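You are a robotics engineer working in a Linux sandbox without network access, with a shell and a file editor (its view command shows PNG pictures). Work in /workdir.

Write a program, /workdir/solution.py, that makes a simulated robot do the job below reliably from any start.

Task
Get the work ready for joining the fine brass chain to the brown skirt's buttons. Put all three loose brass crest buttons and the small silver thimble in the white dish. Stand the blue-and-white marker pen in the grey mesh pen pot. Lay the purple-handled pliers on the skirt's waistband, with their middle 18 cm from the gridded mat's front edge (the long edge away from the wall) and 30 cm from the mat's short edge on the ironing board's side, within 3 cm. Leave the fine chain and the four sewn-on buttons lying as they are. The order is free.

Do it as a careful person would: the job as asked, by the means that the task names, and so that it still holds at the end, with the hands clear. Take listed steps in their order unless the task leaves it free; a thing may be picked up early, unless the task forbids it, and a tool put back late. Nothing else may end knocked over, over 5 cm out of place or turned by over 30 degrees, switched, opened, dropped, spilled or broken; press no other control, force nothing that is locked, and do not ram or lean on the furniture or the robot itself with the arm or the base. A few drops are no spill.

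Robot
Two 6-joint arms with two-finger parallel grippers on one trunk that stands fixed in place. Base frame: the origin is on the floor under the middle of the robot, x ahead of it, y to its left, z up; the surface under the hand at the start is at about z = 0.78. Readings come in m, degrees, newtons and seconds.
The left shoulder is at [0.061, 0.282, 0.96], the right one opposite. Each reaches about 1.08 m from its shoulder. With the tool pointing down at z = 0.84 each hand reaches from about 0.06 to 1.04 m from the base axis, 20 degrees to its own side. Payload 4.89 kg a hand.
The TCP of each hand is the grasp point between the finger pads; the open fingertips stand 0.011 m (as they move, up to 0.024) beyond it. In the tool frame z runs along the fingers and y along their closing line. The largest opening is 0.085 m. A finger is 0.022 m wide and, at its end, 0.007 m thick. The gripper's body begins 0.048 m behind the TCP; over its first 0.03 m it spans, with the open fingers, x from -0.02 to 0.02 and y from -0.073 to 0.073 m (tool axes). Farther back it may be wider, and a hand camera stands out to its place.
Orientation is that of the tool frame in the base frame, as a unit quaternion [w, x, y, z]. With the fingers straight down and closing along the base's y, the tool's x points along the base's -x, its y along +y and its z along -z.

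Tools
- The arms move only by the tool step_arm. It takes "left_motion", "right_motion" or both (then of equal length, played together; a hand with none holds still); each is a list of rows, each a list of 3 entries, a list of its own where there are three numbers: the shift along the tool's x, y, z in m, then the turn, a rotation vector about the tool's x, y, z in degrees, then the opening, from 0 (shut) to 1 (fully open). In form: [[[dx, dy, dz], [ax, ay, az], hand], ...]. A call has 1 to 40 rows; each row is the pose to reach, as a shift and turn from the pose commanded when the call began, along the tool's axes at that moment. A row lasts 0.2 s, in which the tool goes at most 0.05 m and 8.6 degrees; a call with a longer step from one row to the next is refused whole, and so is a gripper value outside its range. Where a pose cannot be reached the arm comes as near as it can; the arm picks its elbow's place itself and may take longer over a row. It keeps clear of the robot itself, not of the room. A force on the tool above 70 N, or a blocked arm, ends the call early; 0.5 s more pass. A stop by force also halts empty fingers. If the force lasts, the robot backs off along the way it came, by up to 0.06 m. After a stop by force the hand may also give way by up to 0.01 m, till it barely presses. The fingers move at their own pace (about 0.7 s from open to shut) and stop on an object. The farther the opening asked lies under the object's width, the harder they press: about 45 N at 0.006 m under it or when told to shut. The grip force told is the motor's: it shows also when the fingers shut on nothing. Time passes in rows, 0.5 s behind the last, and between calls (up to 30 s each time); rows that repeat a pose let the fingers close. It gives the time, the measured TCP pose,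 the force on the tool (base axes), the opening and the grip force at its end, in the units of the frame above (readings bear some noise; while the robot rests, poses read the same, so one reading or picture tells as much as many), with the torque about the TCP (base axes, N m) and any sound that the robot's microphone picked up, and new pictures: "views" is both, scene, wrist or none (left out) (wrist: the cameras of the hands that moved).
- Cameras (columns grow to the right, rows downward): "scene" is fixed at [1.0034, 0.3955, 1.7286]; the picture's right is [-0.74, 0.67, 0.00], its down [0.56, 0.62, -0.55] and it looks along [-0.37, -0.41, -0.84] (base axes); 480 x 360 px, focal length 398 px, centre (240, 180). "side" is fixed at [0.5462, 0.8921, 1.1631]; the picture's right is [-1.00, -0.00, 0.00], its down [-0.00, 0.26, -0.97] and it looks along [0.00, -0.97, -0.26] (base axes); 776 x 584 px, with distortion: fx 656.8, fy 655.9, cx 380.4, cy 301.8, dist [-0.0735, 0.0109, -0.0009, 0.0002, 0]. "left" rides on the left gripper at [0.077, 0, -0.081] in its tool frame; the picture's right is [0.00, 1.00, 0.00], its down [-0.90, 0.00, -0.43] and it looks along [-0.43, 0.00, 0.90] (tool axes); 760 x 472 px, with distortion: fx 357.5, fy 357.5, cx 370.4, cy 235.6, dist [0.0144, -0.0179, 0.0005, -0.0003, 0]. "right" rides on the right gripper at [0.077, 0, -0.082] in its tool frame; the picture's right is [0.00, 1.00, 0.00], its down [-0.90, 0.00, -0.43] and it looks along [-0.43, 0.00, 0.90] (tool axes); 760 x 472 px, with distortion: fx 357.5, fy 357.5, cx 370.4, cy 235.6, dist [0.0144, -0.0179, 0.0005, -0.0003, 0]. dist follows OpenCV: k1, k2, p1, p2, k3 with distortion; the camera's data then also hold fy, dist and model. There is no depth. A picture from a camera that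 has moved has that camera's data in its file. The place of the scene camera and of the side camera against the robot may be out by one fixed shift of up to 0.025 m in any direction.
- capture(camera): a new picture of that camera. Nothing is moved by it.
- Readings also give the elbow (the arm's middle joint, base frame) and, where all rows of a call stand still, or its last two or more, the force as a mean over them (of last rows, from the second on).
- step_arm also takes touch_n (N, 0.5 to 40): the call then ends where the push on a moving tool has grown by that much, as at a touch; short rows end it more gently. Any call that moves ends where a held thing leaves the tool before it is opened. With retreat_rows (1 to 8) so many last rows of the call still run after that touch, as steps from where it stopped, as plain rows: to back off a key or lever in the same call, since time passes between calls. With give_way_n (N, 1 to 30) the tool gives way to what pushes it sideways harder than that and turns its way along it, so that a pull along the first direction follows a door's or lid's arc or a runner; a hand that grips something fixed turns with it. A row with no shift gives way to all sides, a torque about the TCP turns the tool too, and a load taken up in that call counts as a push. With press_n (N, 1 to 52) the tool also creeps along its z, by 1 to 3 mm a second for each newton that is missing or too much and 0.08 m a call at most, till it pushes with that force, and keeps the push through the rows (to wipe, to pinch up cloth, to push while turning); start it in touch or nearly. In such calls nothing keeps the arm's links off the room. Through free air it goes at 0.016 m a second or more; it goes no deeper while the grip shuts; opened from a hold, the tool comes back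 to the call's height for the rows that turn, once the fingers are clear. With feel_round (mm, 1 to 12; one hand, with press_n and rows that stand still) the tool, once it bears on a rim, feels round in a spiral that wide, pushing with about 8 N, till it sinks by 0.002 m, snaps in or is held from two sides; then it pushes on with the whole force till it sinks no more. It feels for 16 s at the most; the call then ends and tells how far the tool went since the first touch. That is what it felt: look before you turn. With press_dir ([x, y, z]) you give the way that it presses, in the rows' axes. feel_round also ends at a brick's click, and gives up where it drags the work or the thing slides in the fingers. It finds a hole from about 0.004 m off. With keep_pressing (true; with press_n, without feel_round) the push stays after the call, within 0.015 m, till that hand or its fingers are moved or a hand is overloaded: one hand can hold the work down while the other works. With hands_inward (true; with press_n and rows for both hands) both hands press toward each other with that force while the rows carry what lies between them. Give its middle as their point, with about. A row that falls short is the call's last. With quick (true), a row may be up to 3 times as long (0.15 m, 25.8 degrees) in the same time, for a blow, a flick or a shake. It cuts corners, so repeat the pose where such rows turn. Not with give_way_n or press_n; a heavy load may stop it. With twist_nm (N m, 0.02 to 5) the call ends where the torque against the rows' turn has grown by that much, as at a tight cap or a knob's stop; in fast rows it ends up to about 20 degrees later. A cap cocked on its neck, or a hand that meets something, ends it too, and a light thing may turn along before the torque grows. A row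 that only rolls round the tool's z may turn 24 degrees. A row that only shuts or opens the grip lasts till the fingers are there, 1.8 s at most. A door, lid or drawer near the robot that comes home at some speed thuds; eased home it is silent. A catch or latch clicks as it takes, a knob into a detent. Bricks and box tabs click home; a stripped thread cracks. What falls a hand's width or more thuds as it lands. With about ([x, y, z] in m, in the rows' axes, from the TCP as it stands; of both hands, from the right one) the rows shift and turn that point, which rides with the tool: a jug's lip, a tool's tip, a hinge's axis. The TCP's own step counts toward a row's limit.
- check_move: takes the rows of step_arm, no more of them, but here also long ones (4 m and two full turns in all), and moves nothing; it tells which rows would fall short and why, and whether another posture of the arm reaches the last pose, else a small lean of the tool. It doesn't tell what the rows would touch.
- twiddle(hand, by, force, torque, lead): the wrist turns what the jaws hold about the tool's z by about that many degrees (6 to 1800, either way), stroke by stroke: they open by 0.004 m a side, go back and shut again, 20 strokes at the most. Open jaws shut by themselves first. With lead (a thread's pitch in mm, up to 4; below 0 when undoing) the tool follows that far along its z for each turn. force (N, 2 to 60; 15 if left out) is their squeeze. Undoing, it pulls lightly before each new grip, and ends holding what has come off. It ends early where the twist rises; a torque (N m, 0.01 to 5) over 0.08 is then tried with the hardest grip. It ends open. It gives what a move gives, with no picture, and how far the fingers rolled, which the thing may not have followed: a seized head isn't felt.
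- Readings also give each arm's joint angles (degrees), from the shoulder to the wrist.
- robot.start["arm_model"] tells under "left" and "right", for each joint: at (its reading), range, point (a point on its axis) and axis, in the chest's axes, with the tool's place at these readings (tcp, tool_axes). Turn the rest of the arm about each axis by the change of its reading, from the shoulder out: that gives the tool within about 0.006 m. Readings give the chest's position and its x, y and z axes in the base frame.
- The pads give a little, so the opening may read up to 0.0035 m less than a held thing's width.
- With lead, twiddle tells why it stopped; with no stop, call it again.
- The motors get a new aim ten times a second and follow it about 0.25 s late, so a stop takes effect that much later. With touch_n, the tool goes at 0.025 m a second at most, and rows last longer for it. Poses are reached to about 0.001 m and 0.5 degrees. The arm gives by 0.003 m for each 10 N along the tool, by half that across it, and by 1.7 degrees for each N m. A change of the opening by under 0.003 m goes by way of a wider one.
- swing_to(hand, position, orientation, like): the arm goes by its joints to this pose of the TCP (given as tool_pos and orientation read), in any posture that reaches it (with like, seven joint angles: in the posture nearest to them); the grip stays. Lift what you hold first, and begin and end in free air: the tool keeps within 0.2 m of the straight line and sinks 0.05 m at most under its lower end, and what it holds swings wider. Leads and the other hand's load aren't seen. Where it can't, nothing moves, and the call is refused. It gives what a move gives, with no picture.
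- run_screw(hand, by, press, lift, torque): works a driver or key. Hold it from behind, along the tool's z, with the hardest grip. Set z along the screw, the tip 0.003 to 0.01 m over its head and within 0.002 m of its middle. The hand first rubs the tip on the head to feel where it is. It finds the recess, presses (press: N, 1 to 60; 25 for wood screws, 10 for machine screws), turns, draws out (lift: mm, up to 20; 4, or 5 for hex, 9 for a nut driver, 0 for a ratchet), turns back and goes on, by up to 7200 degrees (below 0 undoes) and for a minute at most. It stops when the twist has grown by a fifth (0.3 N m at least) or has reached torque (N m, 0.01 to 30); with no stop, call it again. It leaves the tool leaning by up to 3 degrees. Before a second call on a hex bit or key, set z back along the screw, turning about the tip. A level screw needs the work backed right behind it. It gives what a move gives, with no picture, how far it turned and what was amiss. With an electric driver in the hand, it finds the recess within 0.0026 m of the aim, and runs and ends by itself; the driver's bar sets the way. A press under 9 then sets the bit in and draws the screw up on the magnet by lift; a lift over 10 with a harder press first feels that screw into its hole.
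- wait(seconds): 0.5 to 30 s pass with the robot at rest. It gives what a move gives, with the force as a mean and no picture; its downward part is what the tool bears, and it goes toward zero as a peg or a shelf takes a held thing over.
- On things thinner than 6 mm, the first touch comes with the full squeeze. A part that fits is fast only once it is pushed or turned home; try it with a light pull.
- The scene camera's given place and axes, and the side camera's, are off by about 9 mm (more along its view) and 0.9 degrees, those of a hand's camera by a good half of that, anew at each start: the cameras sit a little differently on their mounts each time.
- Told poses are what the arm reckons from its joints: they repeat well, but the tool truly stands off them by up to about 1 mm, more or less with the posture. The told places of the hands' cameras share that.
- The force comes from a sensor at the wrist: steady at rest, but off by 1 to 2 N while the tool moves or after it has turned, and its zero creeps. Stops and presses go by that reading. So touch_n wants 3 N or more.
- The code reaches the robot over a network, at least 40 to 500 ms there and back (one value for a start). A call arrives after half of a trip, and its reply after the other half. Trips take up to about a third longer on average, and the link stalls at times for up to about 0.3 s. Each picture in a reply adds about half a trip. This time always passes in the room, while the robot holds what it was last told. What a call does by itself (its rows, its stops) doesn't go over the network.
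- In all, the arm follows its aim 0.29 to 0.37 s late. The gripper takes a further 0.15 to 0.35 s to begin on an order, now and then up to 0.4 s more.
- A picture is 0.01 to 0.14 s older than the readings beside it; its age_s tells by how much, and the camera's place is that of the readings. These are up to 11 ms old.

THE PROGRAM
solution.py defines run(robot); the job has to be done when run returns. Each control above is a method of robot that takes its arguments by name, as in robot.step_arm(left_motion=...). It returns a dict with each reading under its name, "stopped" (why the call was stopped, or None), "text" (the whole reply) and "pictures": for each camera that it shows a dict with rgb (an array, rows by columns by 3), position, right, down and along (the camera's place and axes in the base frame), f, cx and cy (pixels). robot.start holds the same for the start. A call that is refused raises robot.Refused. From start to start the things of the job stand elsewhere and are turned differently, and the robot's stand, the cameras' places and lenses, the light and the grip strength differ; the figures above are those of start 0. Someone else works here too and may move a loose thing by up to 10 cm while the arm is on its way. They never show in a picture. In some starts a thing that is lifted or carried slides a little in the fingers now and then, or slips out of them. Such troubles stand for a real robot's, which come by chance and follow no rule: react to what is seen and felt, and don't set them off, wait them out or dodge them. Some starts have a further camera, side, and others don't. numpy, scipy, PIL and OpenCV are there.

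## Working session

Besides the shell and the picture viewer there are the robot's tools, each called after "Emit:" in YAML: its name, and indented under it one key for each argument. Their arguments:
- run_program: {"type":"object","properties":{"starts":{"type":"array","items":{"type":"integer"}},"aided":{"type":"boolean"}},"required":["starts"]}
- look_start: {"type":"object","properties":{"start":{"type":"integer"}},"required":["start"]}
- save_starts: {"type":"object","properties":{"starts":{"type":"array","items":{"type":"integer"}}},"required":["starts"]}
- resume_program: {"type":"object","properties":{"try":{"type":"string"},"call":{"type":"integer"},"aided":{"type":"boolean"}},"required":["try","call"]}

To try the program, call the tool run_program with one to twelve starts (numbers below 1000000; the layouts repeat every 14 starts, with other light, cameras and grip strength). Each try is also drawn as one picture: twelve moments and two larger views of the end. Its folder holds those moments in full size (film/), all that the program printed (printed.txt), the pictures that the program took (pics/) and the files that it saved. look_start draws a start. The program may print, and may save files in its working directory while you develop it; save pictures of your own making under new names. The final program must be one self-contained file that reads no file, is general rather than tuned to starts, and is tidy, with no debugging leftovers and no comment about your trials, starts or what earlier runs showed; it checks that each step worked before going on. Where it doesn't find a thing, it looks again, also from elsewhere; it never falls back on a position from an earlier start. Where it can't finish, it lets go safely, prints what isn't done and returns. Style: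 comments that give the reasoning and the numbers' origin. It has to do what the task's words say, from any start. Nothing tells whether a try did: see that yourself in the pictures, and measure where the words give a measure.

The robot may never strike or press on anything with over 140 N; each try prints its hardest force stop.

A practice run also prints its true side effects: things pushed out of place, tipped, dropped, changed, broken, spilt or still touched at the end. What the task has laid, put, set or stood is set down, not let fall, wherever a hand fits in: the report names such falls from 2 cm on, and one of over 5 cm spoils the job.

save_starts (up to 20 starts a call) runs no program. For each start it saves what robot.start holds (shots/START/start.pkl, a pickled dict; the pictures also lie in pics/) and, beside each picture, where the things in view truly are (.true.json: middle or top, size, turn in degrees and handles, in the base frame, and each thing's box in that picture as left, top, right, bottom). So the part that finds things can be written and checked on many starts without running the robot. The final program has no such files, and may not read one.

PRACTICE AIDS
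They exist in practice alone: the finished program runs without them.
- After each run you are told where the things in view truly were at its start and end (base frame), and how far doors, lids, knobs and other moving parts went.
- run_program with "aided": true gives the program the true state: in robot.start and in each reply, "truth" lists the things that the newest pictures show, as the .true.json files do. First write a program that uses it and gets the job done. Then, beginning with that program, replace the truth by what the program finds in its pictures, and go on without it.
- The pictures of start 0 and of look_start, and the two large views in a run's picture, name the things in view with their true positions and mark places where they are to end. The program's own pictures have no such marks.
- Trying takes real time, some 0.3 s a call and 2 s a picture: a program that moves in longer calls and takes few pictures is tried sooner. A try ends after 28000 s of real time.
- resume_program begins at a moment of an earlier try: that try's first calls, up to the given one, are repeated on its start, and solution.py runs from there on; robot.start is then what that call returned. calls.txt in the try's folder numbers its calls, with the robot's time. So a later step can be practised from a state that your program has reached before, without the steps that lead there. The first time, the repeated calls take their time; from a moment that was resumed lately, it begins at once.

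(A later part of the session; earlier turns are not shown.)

View /workdir/v/a.png

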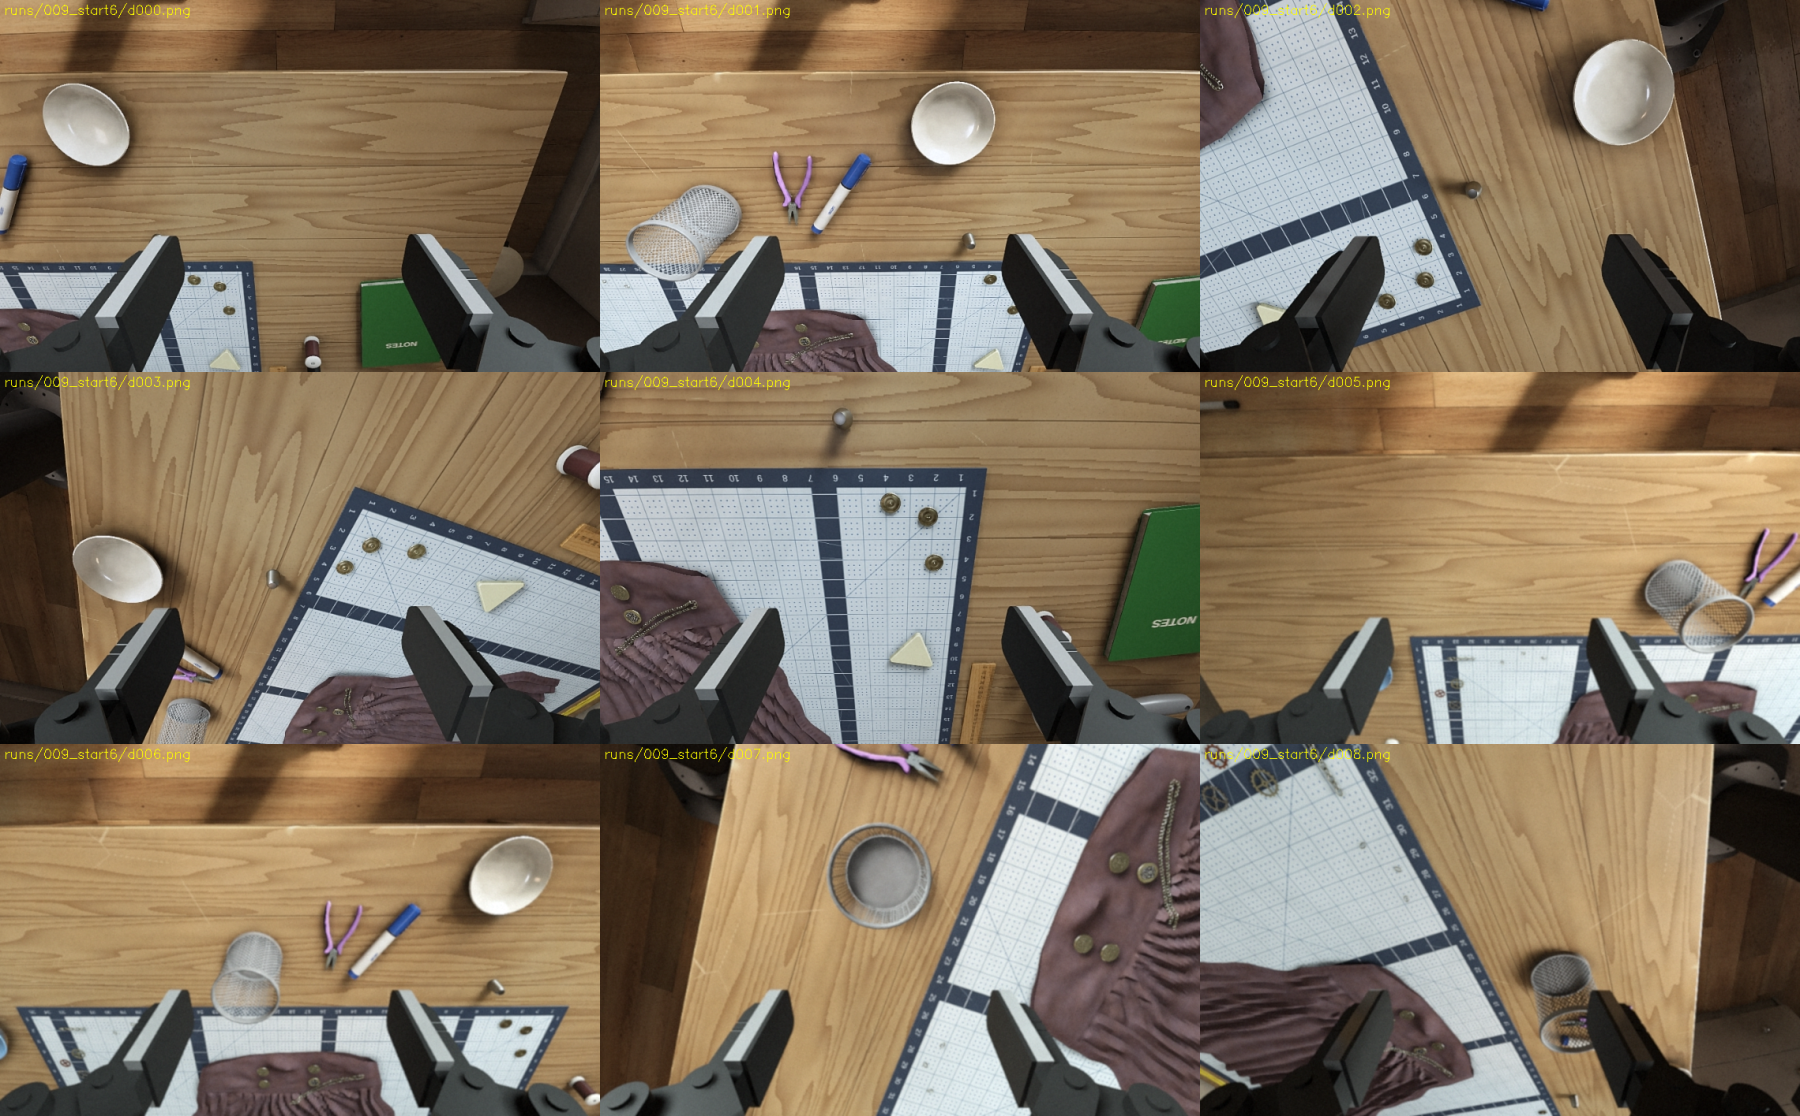

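```bash
cd /workdir; for r in 005_start0 006_start0 007_start0 008_start0 010_start1; do echo == $r; ls runs/$r | tr '\n' ' '; echo; head -c 1800 runs/$r/printed.txt; done
```

```text
== 005_start0
calls.txt film film.png pics printed.txt solution.py 
touch 0.8046
w 0.0204
spare crest button [([0.779, 0.25, 0.838], -70.0, 179), ([0.765, 0.21, 0.785], 40.0, 180), ([0.835, 0.26, 0.785], -150.0, 180)] tcp [0.7795 0.2505 0.8597] w 0.0204 F 45.3 [17.0]
dish touch 0.0019000000000000128 stopped in row 9 (left hand): the force on the tool changed by as much as was asked; the commanded pose now lies on the row's line, as far along as the tool got [0.3, -0.1, 0.6]
spare crest button [([0.601, 0.264, 0.787], -11.0, 180), ([0.765, 0.21, 0.785], 40.0, 180), ([0.835, 0.26, 0.785], -150.0, 180)] tcp [0.6007 0.2642 0.8694] w 0.0289 F 0.1 [17.0]
touch 0.8049
w 0.0129
spare crest button [([0.601, 0.264, 0.787], -11.0, 180), ([0.769, 0.211, 0.834], 43.0, 167), ([0.835, 0.26, 0.785], -150.0, 180)] tcp [0.7654 0.2095 0.8574] w 0.0129 F 44.9 [17.0]
dish touch -0.0017000000000000348 stopped in row 11 (left hand): the force on the tool changed by as much as was asked; the commanded pose now lies on the row's line, as far along as the tool got [-0.2, -0.1, 0.7]
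spare crest button [([0.6, 0.258, 0.787], -9.0, 180), ([0.641, 0.267, 0.78], -149.0, 0), ([0.835, 0.26, 0.785], -150.0, 180)] tcp [0.5843 0.2812 0.8695] w 0.0082 F 0.0 [17.0]
touch 0.8048
w 0.0037
spare crest button [([0.6, 0.258, 0.787], -9.0, 180), ([0.641, 0.267, 0.78], -149.0, 0), ([0.834, 0.261, 0.834], -150.0, 180)] tcp [0.8343 0.26   0.8574] w 0.0037 F 41.1 []
dish touch 0.0017000000000000348 stopped in row 10 (left hand): the force on the tool changed by as much as was asked; the commanded pose now lies on the row's line, as far along as the tool got [0.0, -0.2, 0.1]
spare crest button [([0.6, 0.258, 0.787], -9.0, 180), ([0.641, 0.267, 0.78], -149.0, 0), ([0.566, 0.264, 0.787], -90.0, 180)] tcp [0.5676 0.2645 0.87  ] w 0.0119 F 0.2 [17.0]
w 0.016
thimble [([0.463, 0.194, 0.84]== 006_start0
calls.txt film film.png pics printed.txt solution.py 
ask 0.0190 up 0.0005 touch 0.8053 z 0.8053 0.8078 Fz 3.6 w 0.0197 0.0190 f 0.6 0.1 [ -1.    1.1 -42.7] 180
ask 0.0190 up 0.0005 touch 0.8054 z 0.8054 0.8076 Fz 4.0 w 0.0197 0.0190 f 1.2 0.0 [ -0.7   0.9 -43.1] 180
ask 0.0190 up 0.0012 touch 0.8053 z 0.8063 0.8071 Fz 1.5 w 0.0197 0.0190 f 0.6 0.1 [ -0.6  -1.4 -44.8] 180
ask 0.0190 up 0.0012 touch 0.8054 z 0.8063 0.8070 Fz 1.5 w 0.0190 0.0190 f 0.2 0.0 [ -0.7   0.1 -44.3] 180
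ask 0.0190 up 0.0020 touch 0.8054 z 0.8070 0.8078 Fz 1.1 w 0.0190 0.0190 f 0.5 0.0 [  0.6  -1.5 -44.6] 180
ask 0.0190 up 0.0020 touch 0.8050 z 0.8071 0.8080 Fz 1.1 w 0.0197 0.0190 f 0.3 0.0 [ -0.7   2.6 -44. ] 180
ask 0.0175 up 0.0005 touch 0.8052 z 0.8053 0.8081 Fz 3.3 w 0.0173 0.0173 f 0.1 0.0 [ -0.3   2.7 -42.3] 180
ask 0.0175 up 0.0005 touch 0.8054 z 0.8058 0.8075 Fz 3.5 w 0.0177 0.0173 f 0.3 0.0 [ -1.8   1.3 -43.3] 180
ask 0.0175 up 0.0012 touch 0.8054 z 0.8063 0.8076 Fz 2.4 w 0.0173 0.0173 f 0.2 0.1 [ -1.6  -1.4 -43.6] 180
ask 0.0175 up 0.0012 touch 0.8055 z 0.8067 0.8068 Fz -0.3 w 0.0207 0.0207 f 17.1 16.6 [ -0.6   1.  -21.3] 180
ask 0.0175 up 0.0020 touch 0.8054 z 0.8072 0.8080 Fz 0.0 w 0.0163 0.0173 f 0.1 0.1 [  1.4   1.9 -45.2] 180
ask 0.0175 up 0.0020 touch 0.8053 z 0.8074 0.8074 Fz -0.3 w 0.0197 0.0197 f 6.7 6.0 [ -0.6  -0.4 -22.1] 179
ask 0.0160 up 0.0005 touch 0.8055 z 0.8055 0.8063 Fz 2.7 w 0.0207 0.0207 f 25.2 24.7 [ -1.    1.1 -21.5] 179
ask 0.0160 up 0.0005 touch 0.8052 z 0.8052 0.8062 Fz 2.6 w 0.0207 0.0207 f 26.3 26.4 [  0.2  -0.8 -21. ] 180
ask 0.0160 up 0.0012 touch 0.8052 z 0.8062 0.8064 Fz 0.3 w 0.0207 0.0207 f 25.9 26.4 [  0.6  -1.2 -21.3] 180
ask 0.0160 up 0.0012 touch 0.8052 z 0.8062 0.8064 Fz -0.2 w 0.0207 0.0207 f 27.2 27.3 [ -0.5   1.1 -21.5] 180
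ask 0.0160 up 0.0020 touch 0.8052 z 0.8072 0.8089 Fz 0.0 w 0.0139 0.0160 f == 007_start0
calls.txt film film.png pics printed.txt solution.py 
0.016 -0.001 14.3/16.0/-28/3.0! 16.3/15.6/-31/2.3! 20.7/20.7/-21/0.9 16.7/15.6/-31/2.3! 21.1/21.1/-21/1.3 16.3/15.6/-29/2.4! 15.0/18.7/-28/2.8! 20.7/20.7/-21/1.0
0.016 0 15.6/15.6/-42/2.7! 21.1/21.1/-21/0.9 16.0/15.6/-42/2.2! 15.6/15.6/-42/3.0! 16.0/15.6/-42/2.3! 15.6/15.6/-42/2.6! 16.0/15.6/-42/2.7! 21.1/21.1/-21/1.3
0.016 0.0008 15.6/15.6/-43/2.9! 15.6/15.6/-43/2.7! 15.6/15.6/-43/2.7! 15.6/15.6/-43/3.0! 15.6/15.6/-43/2.7! 20.7/20.7/-21/1.1 15.6/15.6/-43/2.8! 16.0/15.6/-43/2.7!
0.013 -0.001 12.2/12.2/-40/3.1! 13.9/12.9/-22/2.9! 20.7/20.7/-21/1.4 20.7/20.7/-21/1.2 20.7/20.7/-22/1.0 20.7/20.7/-21/1.3 15.0/12.9/-22/3.2! 13.6/12.9/-43/3.6!
0.013 0 13.6/12.9/-29/3.3! 12.9/13.3/-22/3.5! 13.6/13.3/-43/3.9! 20.7/20.7/-21/1.3 13.3/12.9/-41/3.5! 12.9/12.9/-42/3.0! 20.7/20.7/-21/0.8 12.9/12.9/-23/3.5!
0.013 0.0008 20.7/20.7/-22/1.2 21.1/21.1/-21/1.1 13.9/12.2/-38/3.7! 12.9/12.9/-23/3.5! 20.7/20.7/-21/1.1 12.9/12.9/-23/3.4! 13.6/12.9/-43/3.8! 20.7/20.7/-21/1.0
0.0 -0.001 21.1/21.1/-22/1.0 12.2/12.2/-22/4.1! 20.7/20.7/-21/1.2 20.7/20.7/-21/1.2 0.0/0.0/-33/5.7! 20.7/20.7/-21/1.1 2.7/0.0/-27/3.8! 11.9/11.9/-23/4.0!
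0.0 0 21.1/21.1/-21/1.2 12.2/12.2/-23/4.2! 21.1/21.1/-21/1.2 20.7/20.7/-21/0.9 20.7/20.7/-22/1.3 20.7/20.7/-20/1.2 12.2/12.2/-23/4.0! 20.7/20.7/-21/1.4
0.0 0.0008 11.2/11.2/-22/5.2! 11.9/11.9/-23/4.7! 11.9/11.9/-23/4.6! 20.7/20.7/-21/1.2 11.9/11.9/-23/4.2! 21.1/21.1/-21/1.1 11.6/11.6/-23/5.2! 1.4/1.4/-24/3.8!
== 008_start0
calls.txt film film.png pics printed.txt solution.py 
0 w25.2 z0.9 F0.0 dy-1 t180 | w22.4 z0.9 F-0.2 dy-1 t180 | w20.7 z1.0 F-0.1 dy-1 t180 | 20.7 -21 
0 w25.5 z1.0 F0.1 dy1 t180 | w22.4 z1.1 F-0.1 dy1 t180 | w20.7 z1.1 F0.0 dy-0 t180 | 20.7 -21 
0.002 w25.5 z1.0 F0.1 dy-2 t180 | w22.4 z1.0 F-0.1 dy-1 t180 | w20.7 z1.6 F-0.2 dy1 t179 | 20.7 -21 
-0.002 w25.2 z1.1 F0.1 dy2 t180 | w22.4 z1.1 F0.1 dy1 t180 | w20.7 z1.2 F-0.3 dy-0 t180 | 20.7 -21 
0.004 w25.2 z1.0 F0.1 dy-2 t180 | w22.4 z1.0 F0.2 dy0 t180 | w20.7 z1.1 F-0.1 dy0 t180 | 20.7 -21 
-0.004 w25.5 z1.2 F-0.7 dy2 t180 | w22.4 z1.2 F-0.4 dy1 t180 | w20.7 z1.2 F-0.7 dy0 t179 | 20.7 -21 
0 w25.5 z1.4 F-0.1 dy0 t180 | w21.8 z1.4 F-0.1 dy0 t180 | w20.7 z1.5 F0.0 dy-1 t180 | 20.7 -21 
0 w25.5 z1.1 F-0.3 dy-1 t180 | w21.8 z1.2 F-0.2 dy0 t180 | w20.7 z1.2 F-0.2 dy0 t180 | 20.7 -21 
0.002 w25.5 z1.0 F-0.1 dy-2 t180 | w21.1 z1.0 F-0.1 dy-0 t180 | w20.7 z1.1 F-0.3 dy-0 t180 | 20.7 -22 
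-0.002 w25.2 z1.1 F0.3 dy1 t180 | w21.1 z1.1 F0.3 dy0 t180 | w20.7 z1.2 F0.2 dy0 t180 | 20.7 -21 
0.004 w25.5 z1.3 F-0.2 dy-2 t180 | w21.8 z1.4 F-0.2 dy-0 t180 | w20.7 z1.5 F-0.5 dy-0 t180 | 20.7 -21 
-0.004 w25.5 z1.4 F-0.5 dy1 t180 | w21.8 z1.4 F-0.4 dy0 t180 | w20.4 z1.5 F-0.5 dy0 t179 | 20.4 -22 
0 w23.1 z1.0 F0.1 dy0 t180 | w20.7 z1.3 F0.5 dy0 t180 | 20.7 -21 
0 w23.1 z1.0 F-0.3 dy-0 t180 | w20.7 z1.1 F-0.1 dy-0 t180 | 5.1 -19 FAIL
0.002 w22.8 z1.2 F-0.2 dy-1 t180 | w2.4 z3.6 F5.0 dy0 t180 | 0.0 -29 FAIL
-0.002 w22.8 z1.0 F0.2 dy1 t180 | w21.1 z1.2 F0.6 dy0 t180 | 21.1 -21 
0.004 w23.1 z1.2 F-0.2 dy-0 t180 | w20.7 z1.4 F0.0 dy-0 t180 | 20.7 -21 
-0.004 w23.1 z0.9 F0.0 dy1 t180 | w20.7 z1.1 F0.0 dy0 t180 | 20.7 -21 
== 010_start1
calls.txt film film.png pics printed.txt solution.py 
0 yaw -50 step 0.003 up 0.0012 touch 0.8057 F1.0 roll 0.21 pitch 0.10 z0.9 | w25.2 z0.9 F0.3 d-0,0 t180 | w22.0 z1.0 F1.0 d-0,0 t180 | w15.9 z3.1 F4.2 d0,-0 t180 | FAIL
0 yaw -50 step 0.002 up 0.0012 touch 0.8056 F1.1 roll -0.05 pitch 0.10 z0.9 | w25.2 z0.9 F0.1 d-0,-0 t180 | w22.0 z1.0 F0.4 d-0,-0 t180 | w15.7 z3.0 F6.1 d-0,-1 t180 | FAIL
0 yaw -50 step 0.002 up 0.0005 touch 0.8057 F1.0 roll 0.10 pitch 0.05 z0.1 | w25.5 z1.0 F2.5 d0,-0 t180 | w21.2 z1.2 F3.4 d-0,-0 t180 | w14.8 z3.1 F6.6 d0,-0 t180 | FAIL
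0 yaw 0 step 0.003 up 0.0012 touch 0.8054 F0.7 roll 0.00 pitch 0.00 z1.0 | w25.2 z1.1 F0.1 d-0,-0 t180 | w22.0 z1.2 F0.1 d-0,-0 t180 | w16.5 z2.8 F3.4 d0,2 t165 | FAIL
0 yaw 0 step 0.002 up 0.0012 touch 0.8059 F0.9 roll -0.57 pitch 0.11 z1.0 | w25.5 z1.1 F-0.1 d-0,-0 t180 | w21.5 z1.0 F0.1 d-0,-0 t180 | w16.5 z2.9 F3.5 d0,-0 t180 | FAIL
0 yaw 0 step 0.002 up 0.0005 touch 0.8057 F1.4 roll 0.00 pitch -0.11 z0.0 | w25.2 z0.8 F3.0 d-1,0 t180 | w22.3 z1.0 F3.5 d-1,-0 t180 | w14.5 z2.9 F6.4 d-0,0 t180 | FAIL
1 yaw -50 step 0.003 up 0.0012 touch 0.8056 F0.2 roll -0.16 pitch -0.20 z0.9 | w25.5 z0.9 F-0.4 d-0,1 t180 | w22.3 z1.0 F-0.3 d-0,1 t180 | w16.5 z2.4 F3.4 d-0,-3 t167 | FAIL
1 yaw -50 step 0.002 up 0.0012 touch 0.8057 F0.8 roll 0.10 pitch 0.05 z1.1 | w25.5 z1.1 F-0.3 d0,-0 t180 | w22.0 z1.2 F0.1 d0,-0 t180 | w15.9 z3.0 F3.4 d0,-0 t180 | FAIL
1 yaw -50 step 0.002 up 0.0005 touch 0.8057 F0.9 roll 0.20 pitch -0.16 z0.2 | w25.2 z0.7 F2.0 d-0,-0 t180 | w22.0 z1.1 F0.7 d-0,1 t180 | w17.1 z2.7 F1.4 d-0,-3 t169 | FAIL
1 yaw 0 step 0.003 up 0.0012 touch 0.8057 F1.1 roll -0.11 pitch -0.00 z1.1 | w26.1 z1.1 F0.2 d0,0 t180 | w22.0 z1.1 F0.4 d0,0 t180 | w21.2 z1.2 F0.3 d0,0 t180 | 
1 yaw 0 step 0.002 up 0.0012 touch 0.8057 F1.1 roll 0.23 pitch 0.34 z1.1 | w25.5 z1.0 F0.1 d0,-0 t180 
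```

```bash
cd /workdir; for i in 0 1 2 3 4 5 6 7 8 9 10 11; do head -c 420 runs/011_start$i/printed.txt; echo; done
```

```text
STOP stopped in row 2 (left hand): the held thing left the tool; the commanded pose is now the measured one []
0 285:16.3/16.0- 270:12.9/16.0- 260:20.7/20.7+ 248:16.0/16.0- 237:20.7/20.7+ 226:16.3/16.3- 215:20.7/20.7+ 204:15.6/15.6- 193:20.7/20.7+ 181:16.3/16.3- 170:20.7/20.7+ 159:16.3/16.3- 148:16.3/16.3- 136:16.3/16.3- 125:16.3/16.3- 113:16.0/16.0-

STOP stopped in row 2 (left hand): the held thing left the tool; the commanded pose is now the measured one []
STOP stopped in row 2 (left hand): the held thing left the tool; the commanded pose is now the measured one []
STOP stopped in row 2 (left hand): the held thing left the tool; the commanded pose is now the measured one []
STOP stopped in row 2 (left hand): the held thing left the tool; the commanded pose is 
STOP stopped in row 2 (left hand): the held thing left the tool; the commanded pose is now the measured one []
STOP stopped in row 2 (left hand): the held thing left the tool; the commanded pose is now the measured one []
SHORT [0.8323 0.2584 0.8191] [0.8315 0.2586 0.8147] chest axes: [[1.0, 0.0, 0.0], [0.0, 1.0, 0.0], [0.0, 0.0, 1.0]]
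STOP stopped in row 2 (left hand): the held thing left the tool; the commanded pos
STOP stopped in row 2 (left hand): the held thing left the tool; the commanded pose is now the measured one []
SHORT [0.8331 0.31   0.8203] [0.8331 0.3101 0.8121] chest axes: [[1.0, 0.0, -0.0001], [0.0, 1.0, -0.0001], [0.0001, 0.0001, 1.0]]
STOP stopped in row 2 (left hand): the held thing left the tool; the commanded pose is now the measured one []
SHORT [0.8338 0.3105 0.8202] [0.8336 0.3104 0.8122] chest axes: [[1.
STOP stopped in row 1 (left hand): the held thing left the tool; the commanded pose is now the measured one []
4 285:20.9/20.9+ 273:14.9/16.1- 267:19.9/13.7- 254:20.9/20.9+ 244:15.6/15.6- 230:20.9/20.9+ 219:20.9/20.9+ 208:20.9/20.9+ 197:20.9/20.9+ 185:20.9/20.9+ 174:20.9/20.9+ 164:20.9/20.9+ 154:19.2/16.3- 137:15.6/15.6- 126:20.9/20.9+ 115:29.5/15.6-

STOP stopped in row 2 (left hand): the held thing left the tool; the commanded pose is now the measured one []
STOP stopped in row 2 (left hand): the held thing left the tool; the commanded pose is now the measured one []
STOP stopped in row 2 (left hand): the held thing left the tool; the commanded pose is now the measured one []
STOP stopped in row 2 (left hand): the held thing left the tool; the commanded pose is 
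STOP stopped in row 2 (left hand): the held thing left the tool; the commanded pose is now the measured one []
STOP stopped in row 2 (left hand): the held thing left the tool; the commanded pose is now the measured one []
STOP stopped in row 2 (left hand): the held thing left the tool; the commanded pose is now the measured one []
STOP stopped in row 2 (left hand): the held thing left the tool; the commanded pose is 
7 285:16.0/16.0- 270:16.0/16.0- 259:20.7/20.7+ 248:15.6/15.6- 237:20.7/20.7+ 225:16.0/15.6- 213:20.7/20.7+ 203:15.6/16.0- 192:20.3/20.3+ 180:16.4/16.4- 169:20.7/20.7+ 157:16.4/16.4- 146:16.4/16.4- 136:16.4/16.4- 124:16.0/16.0- 113:16.0/16.0-

8 285:16.5/16.5- 273:15.9/15.9- 262:15.3/15.3- 252:16.5/16.5- 241:14.7/16.5- 228:16.5/16.5- 217:18.9/15.9- 204:15.9/15.9- 193:15.6/15.6- 181:15.6/15.6- 170:15.3/15.3- 158:15.6/15.6- 146:16.5/16.5- 135:15.9/15.9- 124:16.5/15.9- 113:15.9/15.9-

STOP stopped in row 2 (left hand): the held thing left the tool; the commanded pose is now the measured one []
9 285:13.3/12.9- 272:12.5/12.5- 262:20.7/20.7+ 250:13.3/25.0- 238:20.7/20.7+ 227:12.5/12.5- 216:21.1/21.1+ 205:11.7/11.7- 194:20.7/20.7+ 182:13.7/12.1- 171:20.7/20.7+ 160:12.5/12.5- 149:12.1/12.1- 136:12.1/12.1- 125:12.9/12.5- 113:12.5/12.5-

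STOP stopped in row 2 (left hand): the held thing left the tool; the commanded pose is now the measured one []
10 285:20.7/20.7+ 274:21.3/21.3+ 263:20.7/20.7+ 251:21.3/21.3+ 241:20.7/20.7+ 229:20.4/20.4+ 222:21.3/21.3+ 211:20.7/20.7+ 201:21.3/21.3+ 185:20.7/20.7+ 178:21.3/21.3+ 167:20.7/20.7+ 156:21.3/21.3+ 145:20.7/20.7+ 134:15.3/15.9- 122:20.7/20.7+

STOP stopped in row 2 (left hand): the held thing left the tool; the commanded pose is now the measured one []
11 285:20.9/20.9+ 274:20.4/16.1- 261:20.9/20.9+ 249:30.5/16.3- 237:20.9/20.9+ 226:20.9/20.9+ 214:20.9/20.9+ 203:20.9/20.9+ 191:20.9/20.9+ 180:20.9/20.9+ 169:20.9/20.9+ 158:20.9/20.9+ 147:20.9/20.9+ 135:21.1/21.1+ 124:20.9/20.9+ 112:21.1/21.1+
```

```bash
cd /workdir; cat > dev/collect2.py <<'EOF'
import numpy as np, cv2, json
from scipy.spatial.transform import Rotation as Rot
def axes(yaw,lean=0.):
    return Rot.from_euler('z',yaw,degrees=True).as_matrix()@np.diag([-1.,1,-1])@Rot.from_euler('y',lean,degrees=True).as_matrix()
def hd(a): return np.array([np.cos(np.radians(a)),np.sin(np.radians(a)),0])
LOG=[]; KNOWN={}
class Hand:
    def __init__(s,robot,side):
        s.robot=robot;s.side=side;s.r=robot.start;s.ask=.0853;s.yaw=s.lean=0.;s.held=None
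    @property
    def p(s): return np.array(s.r[s.side+'_tool_pos'])
    @property
    def R(s):
        w,x,y,z=s.r[s.side+'_orientation'];return Rot.from_quat([x,y,z,w]).as_matrix()
    @property
    def w(s): return s.r[s.side+'_grip_width']
    def move(s,p=None,yaw=None,lean=None,step=.045,**kw):
        p=s.p if p is None else np.array(p,float); yaw=s.yaw if yaw is None else yaw; lean=s.lean if lean is None else lean
        for rep in range(4):
            R0=s.R; y0=s.yaw+(np.degrees(np.arctan2(-R0[0,1],R0[1,1]))-s.yaw+180)%360-180; l0=np.degrees(np.arctan2(-R0[:,2]@hd(y0),-R0[2,2]))
            n=int(np.ceil(1.5*max(np.linalg.norm(p-s.p)/step,np.hypot(yaw-y0,lean-l0)/8,.5)))
            t=np.arange(1,n+1)/n; f=(t if kw else t*t*(3-2*t))[:40]
            rows=[[(R0.T@(p-s.p)*k).tolist(),Rot.from_matrix(R0.T@axes(y0+k*(yaw-y0),l0+k*(lean-l0))).as_rotvec(degrees=True).tolist(),min(1,s.ask/.0853)] for k in f]
            s.r=s.robot.step_arm(**{s.side+'_motion':rows},**kw); s.yaw,s.lean=y0+f[-1]*(yaw-y0),lean; watch(s)
            st=s.r['stopped'] or ''
            if st and 'as much as was asked' not in st: print('STOP',st[:70],s.r['time'],s.held,[l for l in s.r['text'].split('\n') if 'sound' in l])
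            if 'left the tool' in st or (n>40 and not st): continue
            if not kw and np.linalg.norm(s.p-p)>.004: print('SHORT',p,s.p)
            break
        s.yaw=yaw; return s.r
    def grip(s,w):
        s.ask=w; s.r=s.robot.step_arm(**{s.side+'_motion':[[[0,0,0],[0,0,0],min(1,w/.0853)]]}); watch(s)
    def pic(s,tag):
        c=s.robot.capture(camera=s.side); P=c['pictures'][s.side]; s.r['truth']=c['truth']; watch(s)
        k=len(LOG); cv2.imwrite('d%03d.png'%k,P['rgb'][...,::-1])
        LOG.append(dict(tag=tag,side=s.side,tcp=s.p.tolist(),R=s.R.tolist(),w=s.w,yaw=s.yaw,lean=s.lean,held=s.held,truth=c['truth'],cam={a:np.asarray(b).tolist() for a,b in P.items() if a not in('rgb','model')}))
        json.dump(LOG,open('log.json','w'))
NAMES=('spare crest button','thimble','white dish','pen pot','fabric marker','chain-nose pliers','chain-nose pliers grip')
def watch(s):
    for n in NAMES:
        T=[t for t in s.r['truth'] if t['name']==n]
        if n not in KNOWN: KNOWN[n]=T; continue
        free=list(range(len(KNOWN[n])))
        for t in sorted(T,key=lambda t:min(np.linalg.norm(np.subtract(t['centre'],o['centre'])) for o in KNOWN[n])):
            i=min(free,key=lambda i:np.linalg.norm(np.subtract(t['centre'],KNOWN[n][i]['centre']))); free.remove(i); o=KNOWN[n][i]
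            d=np.linalg.norm(np.subtract(t['centre'],o['centre']))
            if d>.012 and not (s.held and n.startswith(s.held)): print('MOVED',n,o['centre'],o.get('yaw'),'->',t['centre'],t.get('yaw'),t.get('tilt'),'t',s.r['time'],'tcp',s.p)
            KNOWN[n][i]=t
    if s.held:
        t=min(KNOWN[s.held],key=lambda t:np.linalg.norm(np.array(t['centre'])-s.p)); rel=s.R.T@(np.array(t['centre'])-s.p)
        if s.rel is None: s.rel=rel
        elif np.linalg.norm(rel-s.rel)>.003 and np.linalg.norm(s.rel)<.09: print('SLID',s.held[:9],np.round(s.rel*1000),np.round(rel*1000),t['centre'],t['yaw'],t['tilt'],'w',s.w,'t',s.r['time']); s.rel=rel
def C(n,i=0): return np.array(KNOWN[n][i]['centre'])
def take(H,n): H.held=n; H.rel=None; watch(H)
B='spare crest button'; OUT=[]
def pick_small(H,n,i,yaw,lean):
    for a in range(5):
        b=C(n,i); y=yaw+(0,34,-11,56,-34)[a]; tip=axes(y,lean)@[-.011*np.sign(lean),0,.024]; p=np.array([*b[:2],.782])-tip+hd(y)*.0007*np.sign(lean)
        H.ask=.034 if n==B else .04; H.move([*p[:2],.88],y,lean)
        if a==0: H.pic('near '+n)
        if np.linalg.norm(C(n,i)-b)>.003: continue
        H.move([*p[:2],.82 if n==B else .835])
        if a==0: H.pic('low '+n)
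        if np.linalg.norm(C(n,i)-b)>.003: H.move([*b[:2],.86]); continue
        if n=='thimble': H.move([*b[:2],.812],step=.004,touch_n=4); H.grip(.012); ok=H.w>.014
        else:
            H.move(p-[0,0,.008],step=.003,touch_n=4); H.move(H.p+[0,0,.0011])
            for w in (.0255,.022,.016): H.grip(w)
            ok=H.w>.0195; OUT.append('%s%d%s'%('w' if b[2]<.7845 else 'm',lean,'-+'[ok]))
        if ok:
            H.dz=H.p[2]-KNOWN[n][i]['foot_top_z'][0]; H.off=H.R.T@(b-H.p); take(H,n); H.move(H.p+[0,0,.032],step=.015); return
        H.grip(.034); H.move([*b[:2],.86])
def put_small(H,q,z):
    p=q-H.R@H.off; H.move([*p[:2],H.p[2]],step=.03); H.move([*p[:2],z+H.dz+.015]); r=H.move([*p[:2],z+H.dz],step=.003,touch_n=3)
    H.held=None; H.grip(H.w+.006); H.move([*p[:2],.86],step=.02)
def run(robot):
    START=min([t['centre'] for t in robot.start['truth'] if t['name']=='spare crest button'])
    L,Rr=Hand(robot,'left'),Hand(robot,'right'); watch(L)
    rng=np.random.default_rng(int(abs(L.p[0])*1e4))
    Rr.move([.33,-.55,1.15])
    for H,s in ((L,1),(Rr,-1)):
        for p,yaw,lean in (((.50,.42,1.06),0,0),((.50,.10,1.06),0,0),((.66,.20,1.0),70,12),((.66,.36,1.0),-70,-10),((.76,.26 if s>0 else .46,1.0),0,0)):
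            H.move([p[0],s*p[1],p[2]],s*yaw,lean); H.pic('survey')
        H.move([.33,s*.55,1.15],0,0)
    for k,(n,i) in enumerate([(B,0),(B,1),(B,2),('thimble',0)]):
        b=C(n,i); L.move([*b[:2],.93],-20)
        for rep in range(4):
            pick_small(L,n,i,rng.uniform(-60,30),(10,-10)[rng.integers(2)] if k<3 else 0)
            if L.held is None: continue
            if k in(1,3) and rep==0:
                for _ in range(99):
                    q=np.array([START[0]-rng.uniform(.08,.22),START[1]+rng.uniform(-.1,.15),.78]) if k==1 else np.array([START[0]+rng.uniform(-.04,.05),START[1]+rng.uniform(-.15,.05),.78])
                    if k==3 or min(np.linalg.norm((q-C(m))[:2])-r for m,r in (('white dish',.1),('thimble',.06),('fabric marker',.11),('chain-nose pliers',.11)))>0: break
                put_small(L,q,.783); L.ask=.0853; L.move([q[0]-.03,q[1]+.05,1.0],0,0); L.pic('far moved '+n); continue
            d=C('white dish'); L.move([d[0]+.015,d[1],L.p[2]],0,step=.03); L.pic('dish')
            if L.w<L.ask+.0015: L.held=None; OUT.append('lost'); L.move(L.p+[0,0,.12]); L.pic('lost'); continue
            d=C('white dish'); put_small(L,d+hd(45+(0,180,90,270)[k])*.016,.784+(.003 if k<3 else .001)); break
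    d=C('white dish'); L.ask=.0853
    for yaw in (0,60): L.move(d+hd(yaw)*.05+[0,0,.09],yaw,10); L.pic('dish end')
    L.move([.33,.55,1.15],0,0); print(*OUT)
    H=Rr; n='chain-nose pliers'
    for rep in range(4):
        t=KNOWN[n][0]; b=C(n); yaw=t['yaw']-8; g=b+axes(t['yaw'])@[-.015,.0065,0]
        H.move([*g[:2],.96],yaw,0); H.pic('near pliers'); H.ask=.045; H.move([*g[:2],.85]); H.pic('low pliers')
        if np.linalg.norm(C(n)-b)>.003: H.move([*g[:2],.96]); continue
        H.move([*g[:2],.82]); H.move([*g[:2],.795],step=.004,touch_n=4); H.move(H.p+[0,0,.0025]); H.grip(.018); z0=H.p[2]; take(H,n)
        H.move([*g[:2],.84],step=.02); H.pic('held pliers')
        goal=np.array([START[0]+.14,START[1]-.517,0])
        H.move([goal[0]-.08,g[1]-.03,.84],step=.03); H.move([goal[0]-.08,goal[1],.84],step=.03); H.move([goal[0],goal[1]-.008,.84],-90,step=.03); H.pic('held pliers')
        if H.w<H.ask+.002: H.held=None; print('lost'); H.move(H.p+[0,0,.15],0); H.pic('lost'); continue
        r=H.move([goal[0],goal[1]-.008,z0+.004],step=.004,touch_n=3); H.held=None; H.grip(.036); H.move(H.p+[0,0,.1],step=.02); H.ask=.0853
        H.move([goal[0]-.01,goal[1],.96],0); H.pic('laid pliers'); break
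    n='fabric marker'
    for rep in range(4):
        t=KNOWN[n][0]; c=C(n); yaw=t['yaw']; pot=C('pen pot')
        az=np.degrees(np.arctan2(c[1]+.42,c[0]-.06))-10
        if abs((yaw-az+180)%360-180)>150 or np.linalg.norm((c+hd(yaw)*.1-pot)[:2])<.11: yaw+=180
        yaw=(yaw-az+180)%360-180+az; u=hd(yaw); R=axes(yaw,30)
        H.move([pot[0]+.06,pot[1],1.0],0,10); H.pic('near pot')
        H.move([c[0]+.03,c[1],.98],0,0); H.pic('near marker')
        tcp=c+u*.047-R[:,2]*.017; tcp[2]=.8078
        H.ask=.04; H.move([*tcp[:2],.98],yaw,30); H.move(tcp+[0,0,.04]); H.pic('pre marker')
        if np.linalg.norm(C(n)-c)>.003: H.move([*tcp[:2],.98]); continue
        H.move(tcp,step=.005,touch_n=4); H.grip(0); foot=H.R.T@(C(n)-u*.0675-H.p); take(H,n); H.pic('held marker')
        H.move(tcp+[0,0,.2],step=.03)
        y2=np.degrees(np.arctan2(pot[1]+.42,pot[0]-.06))
        H.move([pot[0]+.03,pot[1]+.03,1.04],y2,0,step=.03); H.pic('pot held'); pot=C('pen pot')
        R=axes(y2,-48); f=np.array([*pot[:2],.90])
        H.move(f-R@foot,y2,-48,step=.03); H.pic('pot held')
        if H.w<.01: H.held=None; print('lost'); H.move([.6,-.25,1.08],0,0); H.pic('lost'); continue
        pot=C('pen pot'); f=np.array([*pot[:2],.90]); H.move(f-R@foot); f[2]=.81; H.move(f-R@foot,step=.02); f[2]=.775; H.move(f-R@foot,step=.003,touch_n=3); H.pic('in pot')
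        H.held=None; H.grip(.045); H.move(H.p-R[:,2]*.08,step=.02); H.ask=.0853; H.move([pot[0]+.03,pot[1],1.05],y2,0); H.pic('stood'); break
    H.move([.33,-.55,1.15],0,0)
EOF
cp dev/collect2.py solution.py; python -c "import solution"
```

```text
(no output)
```

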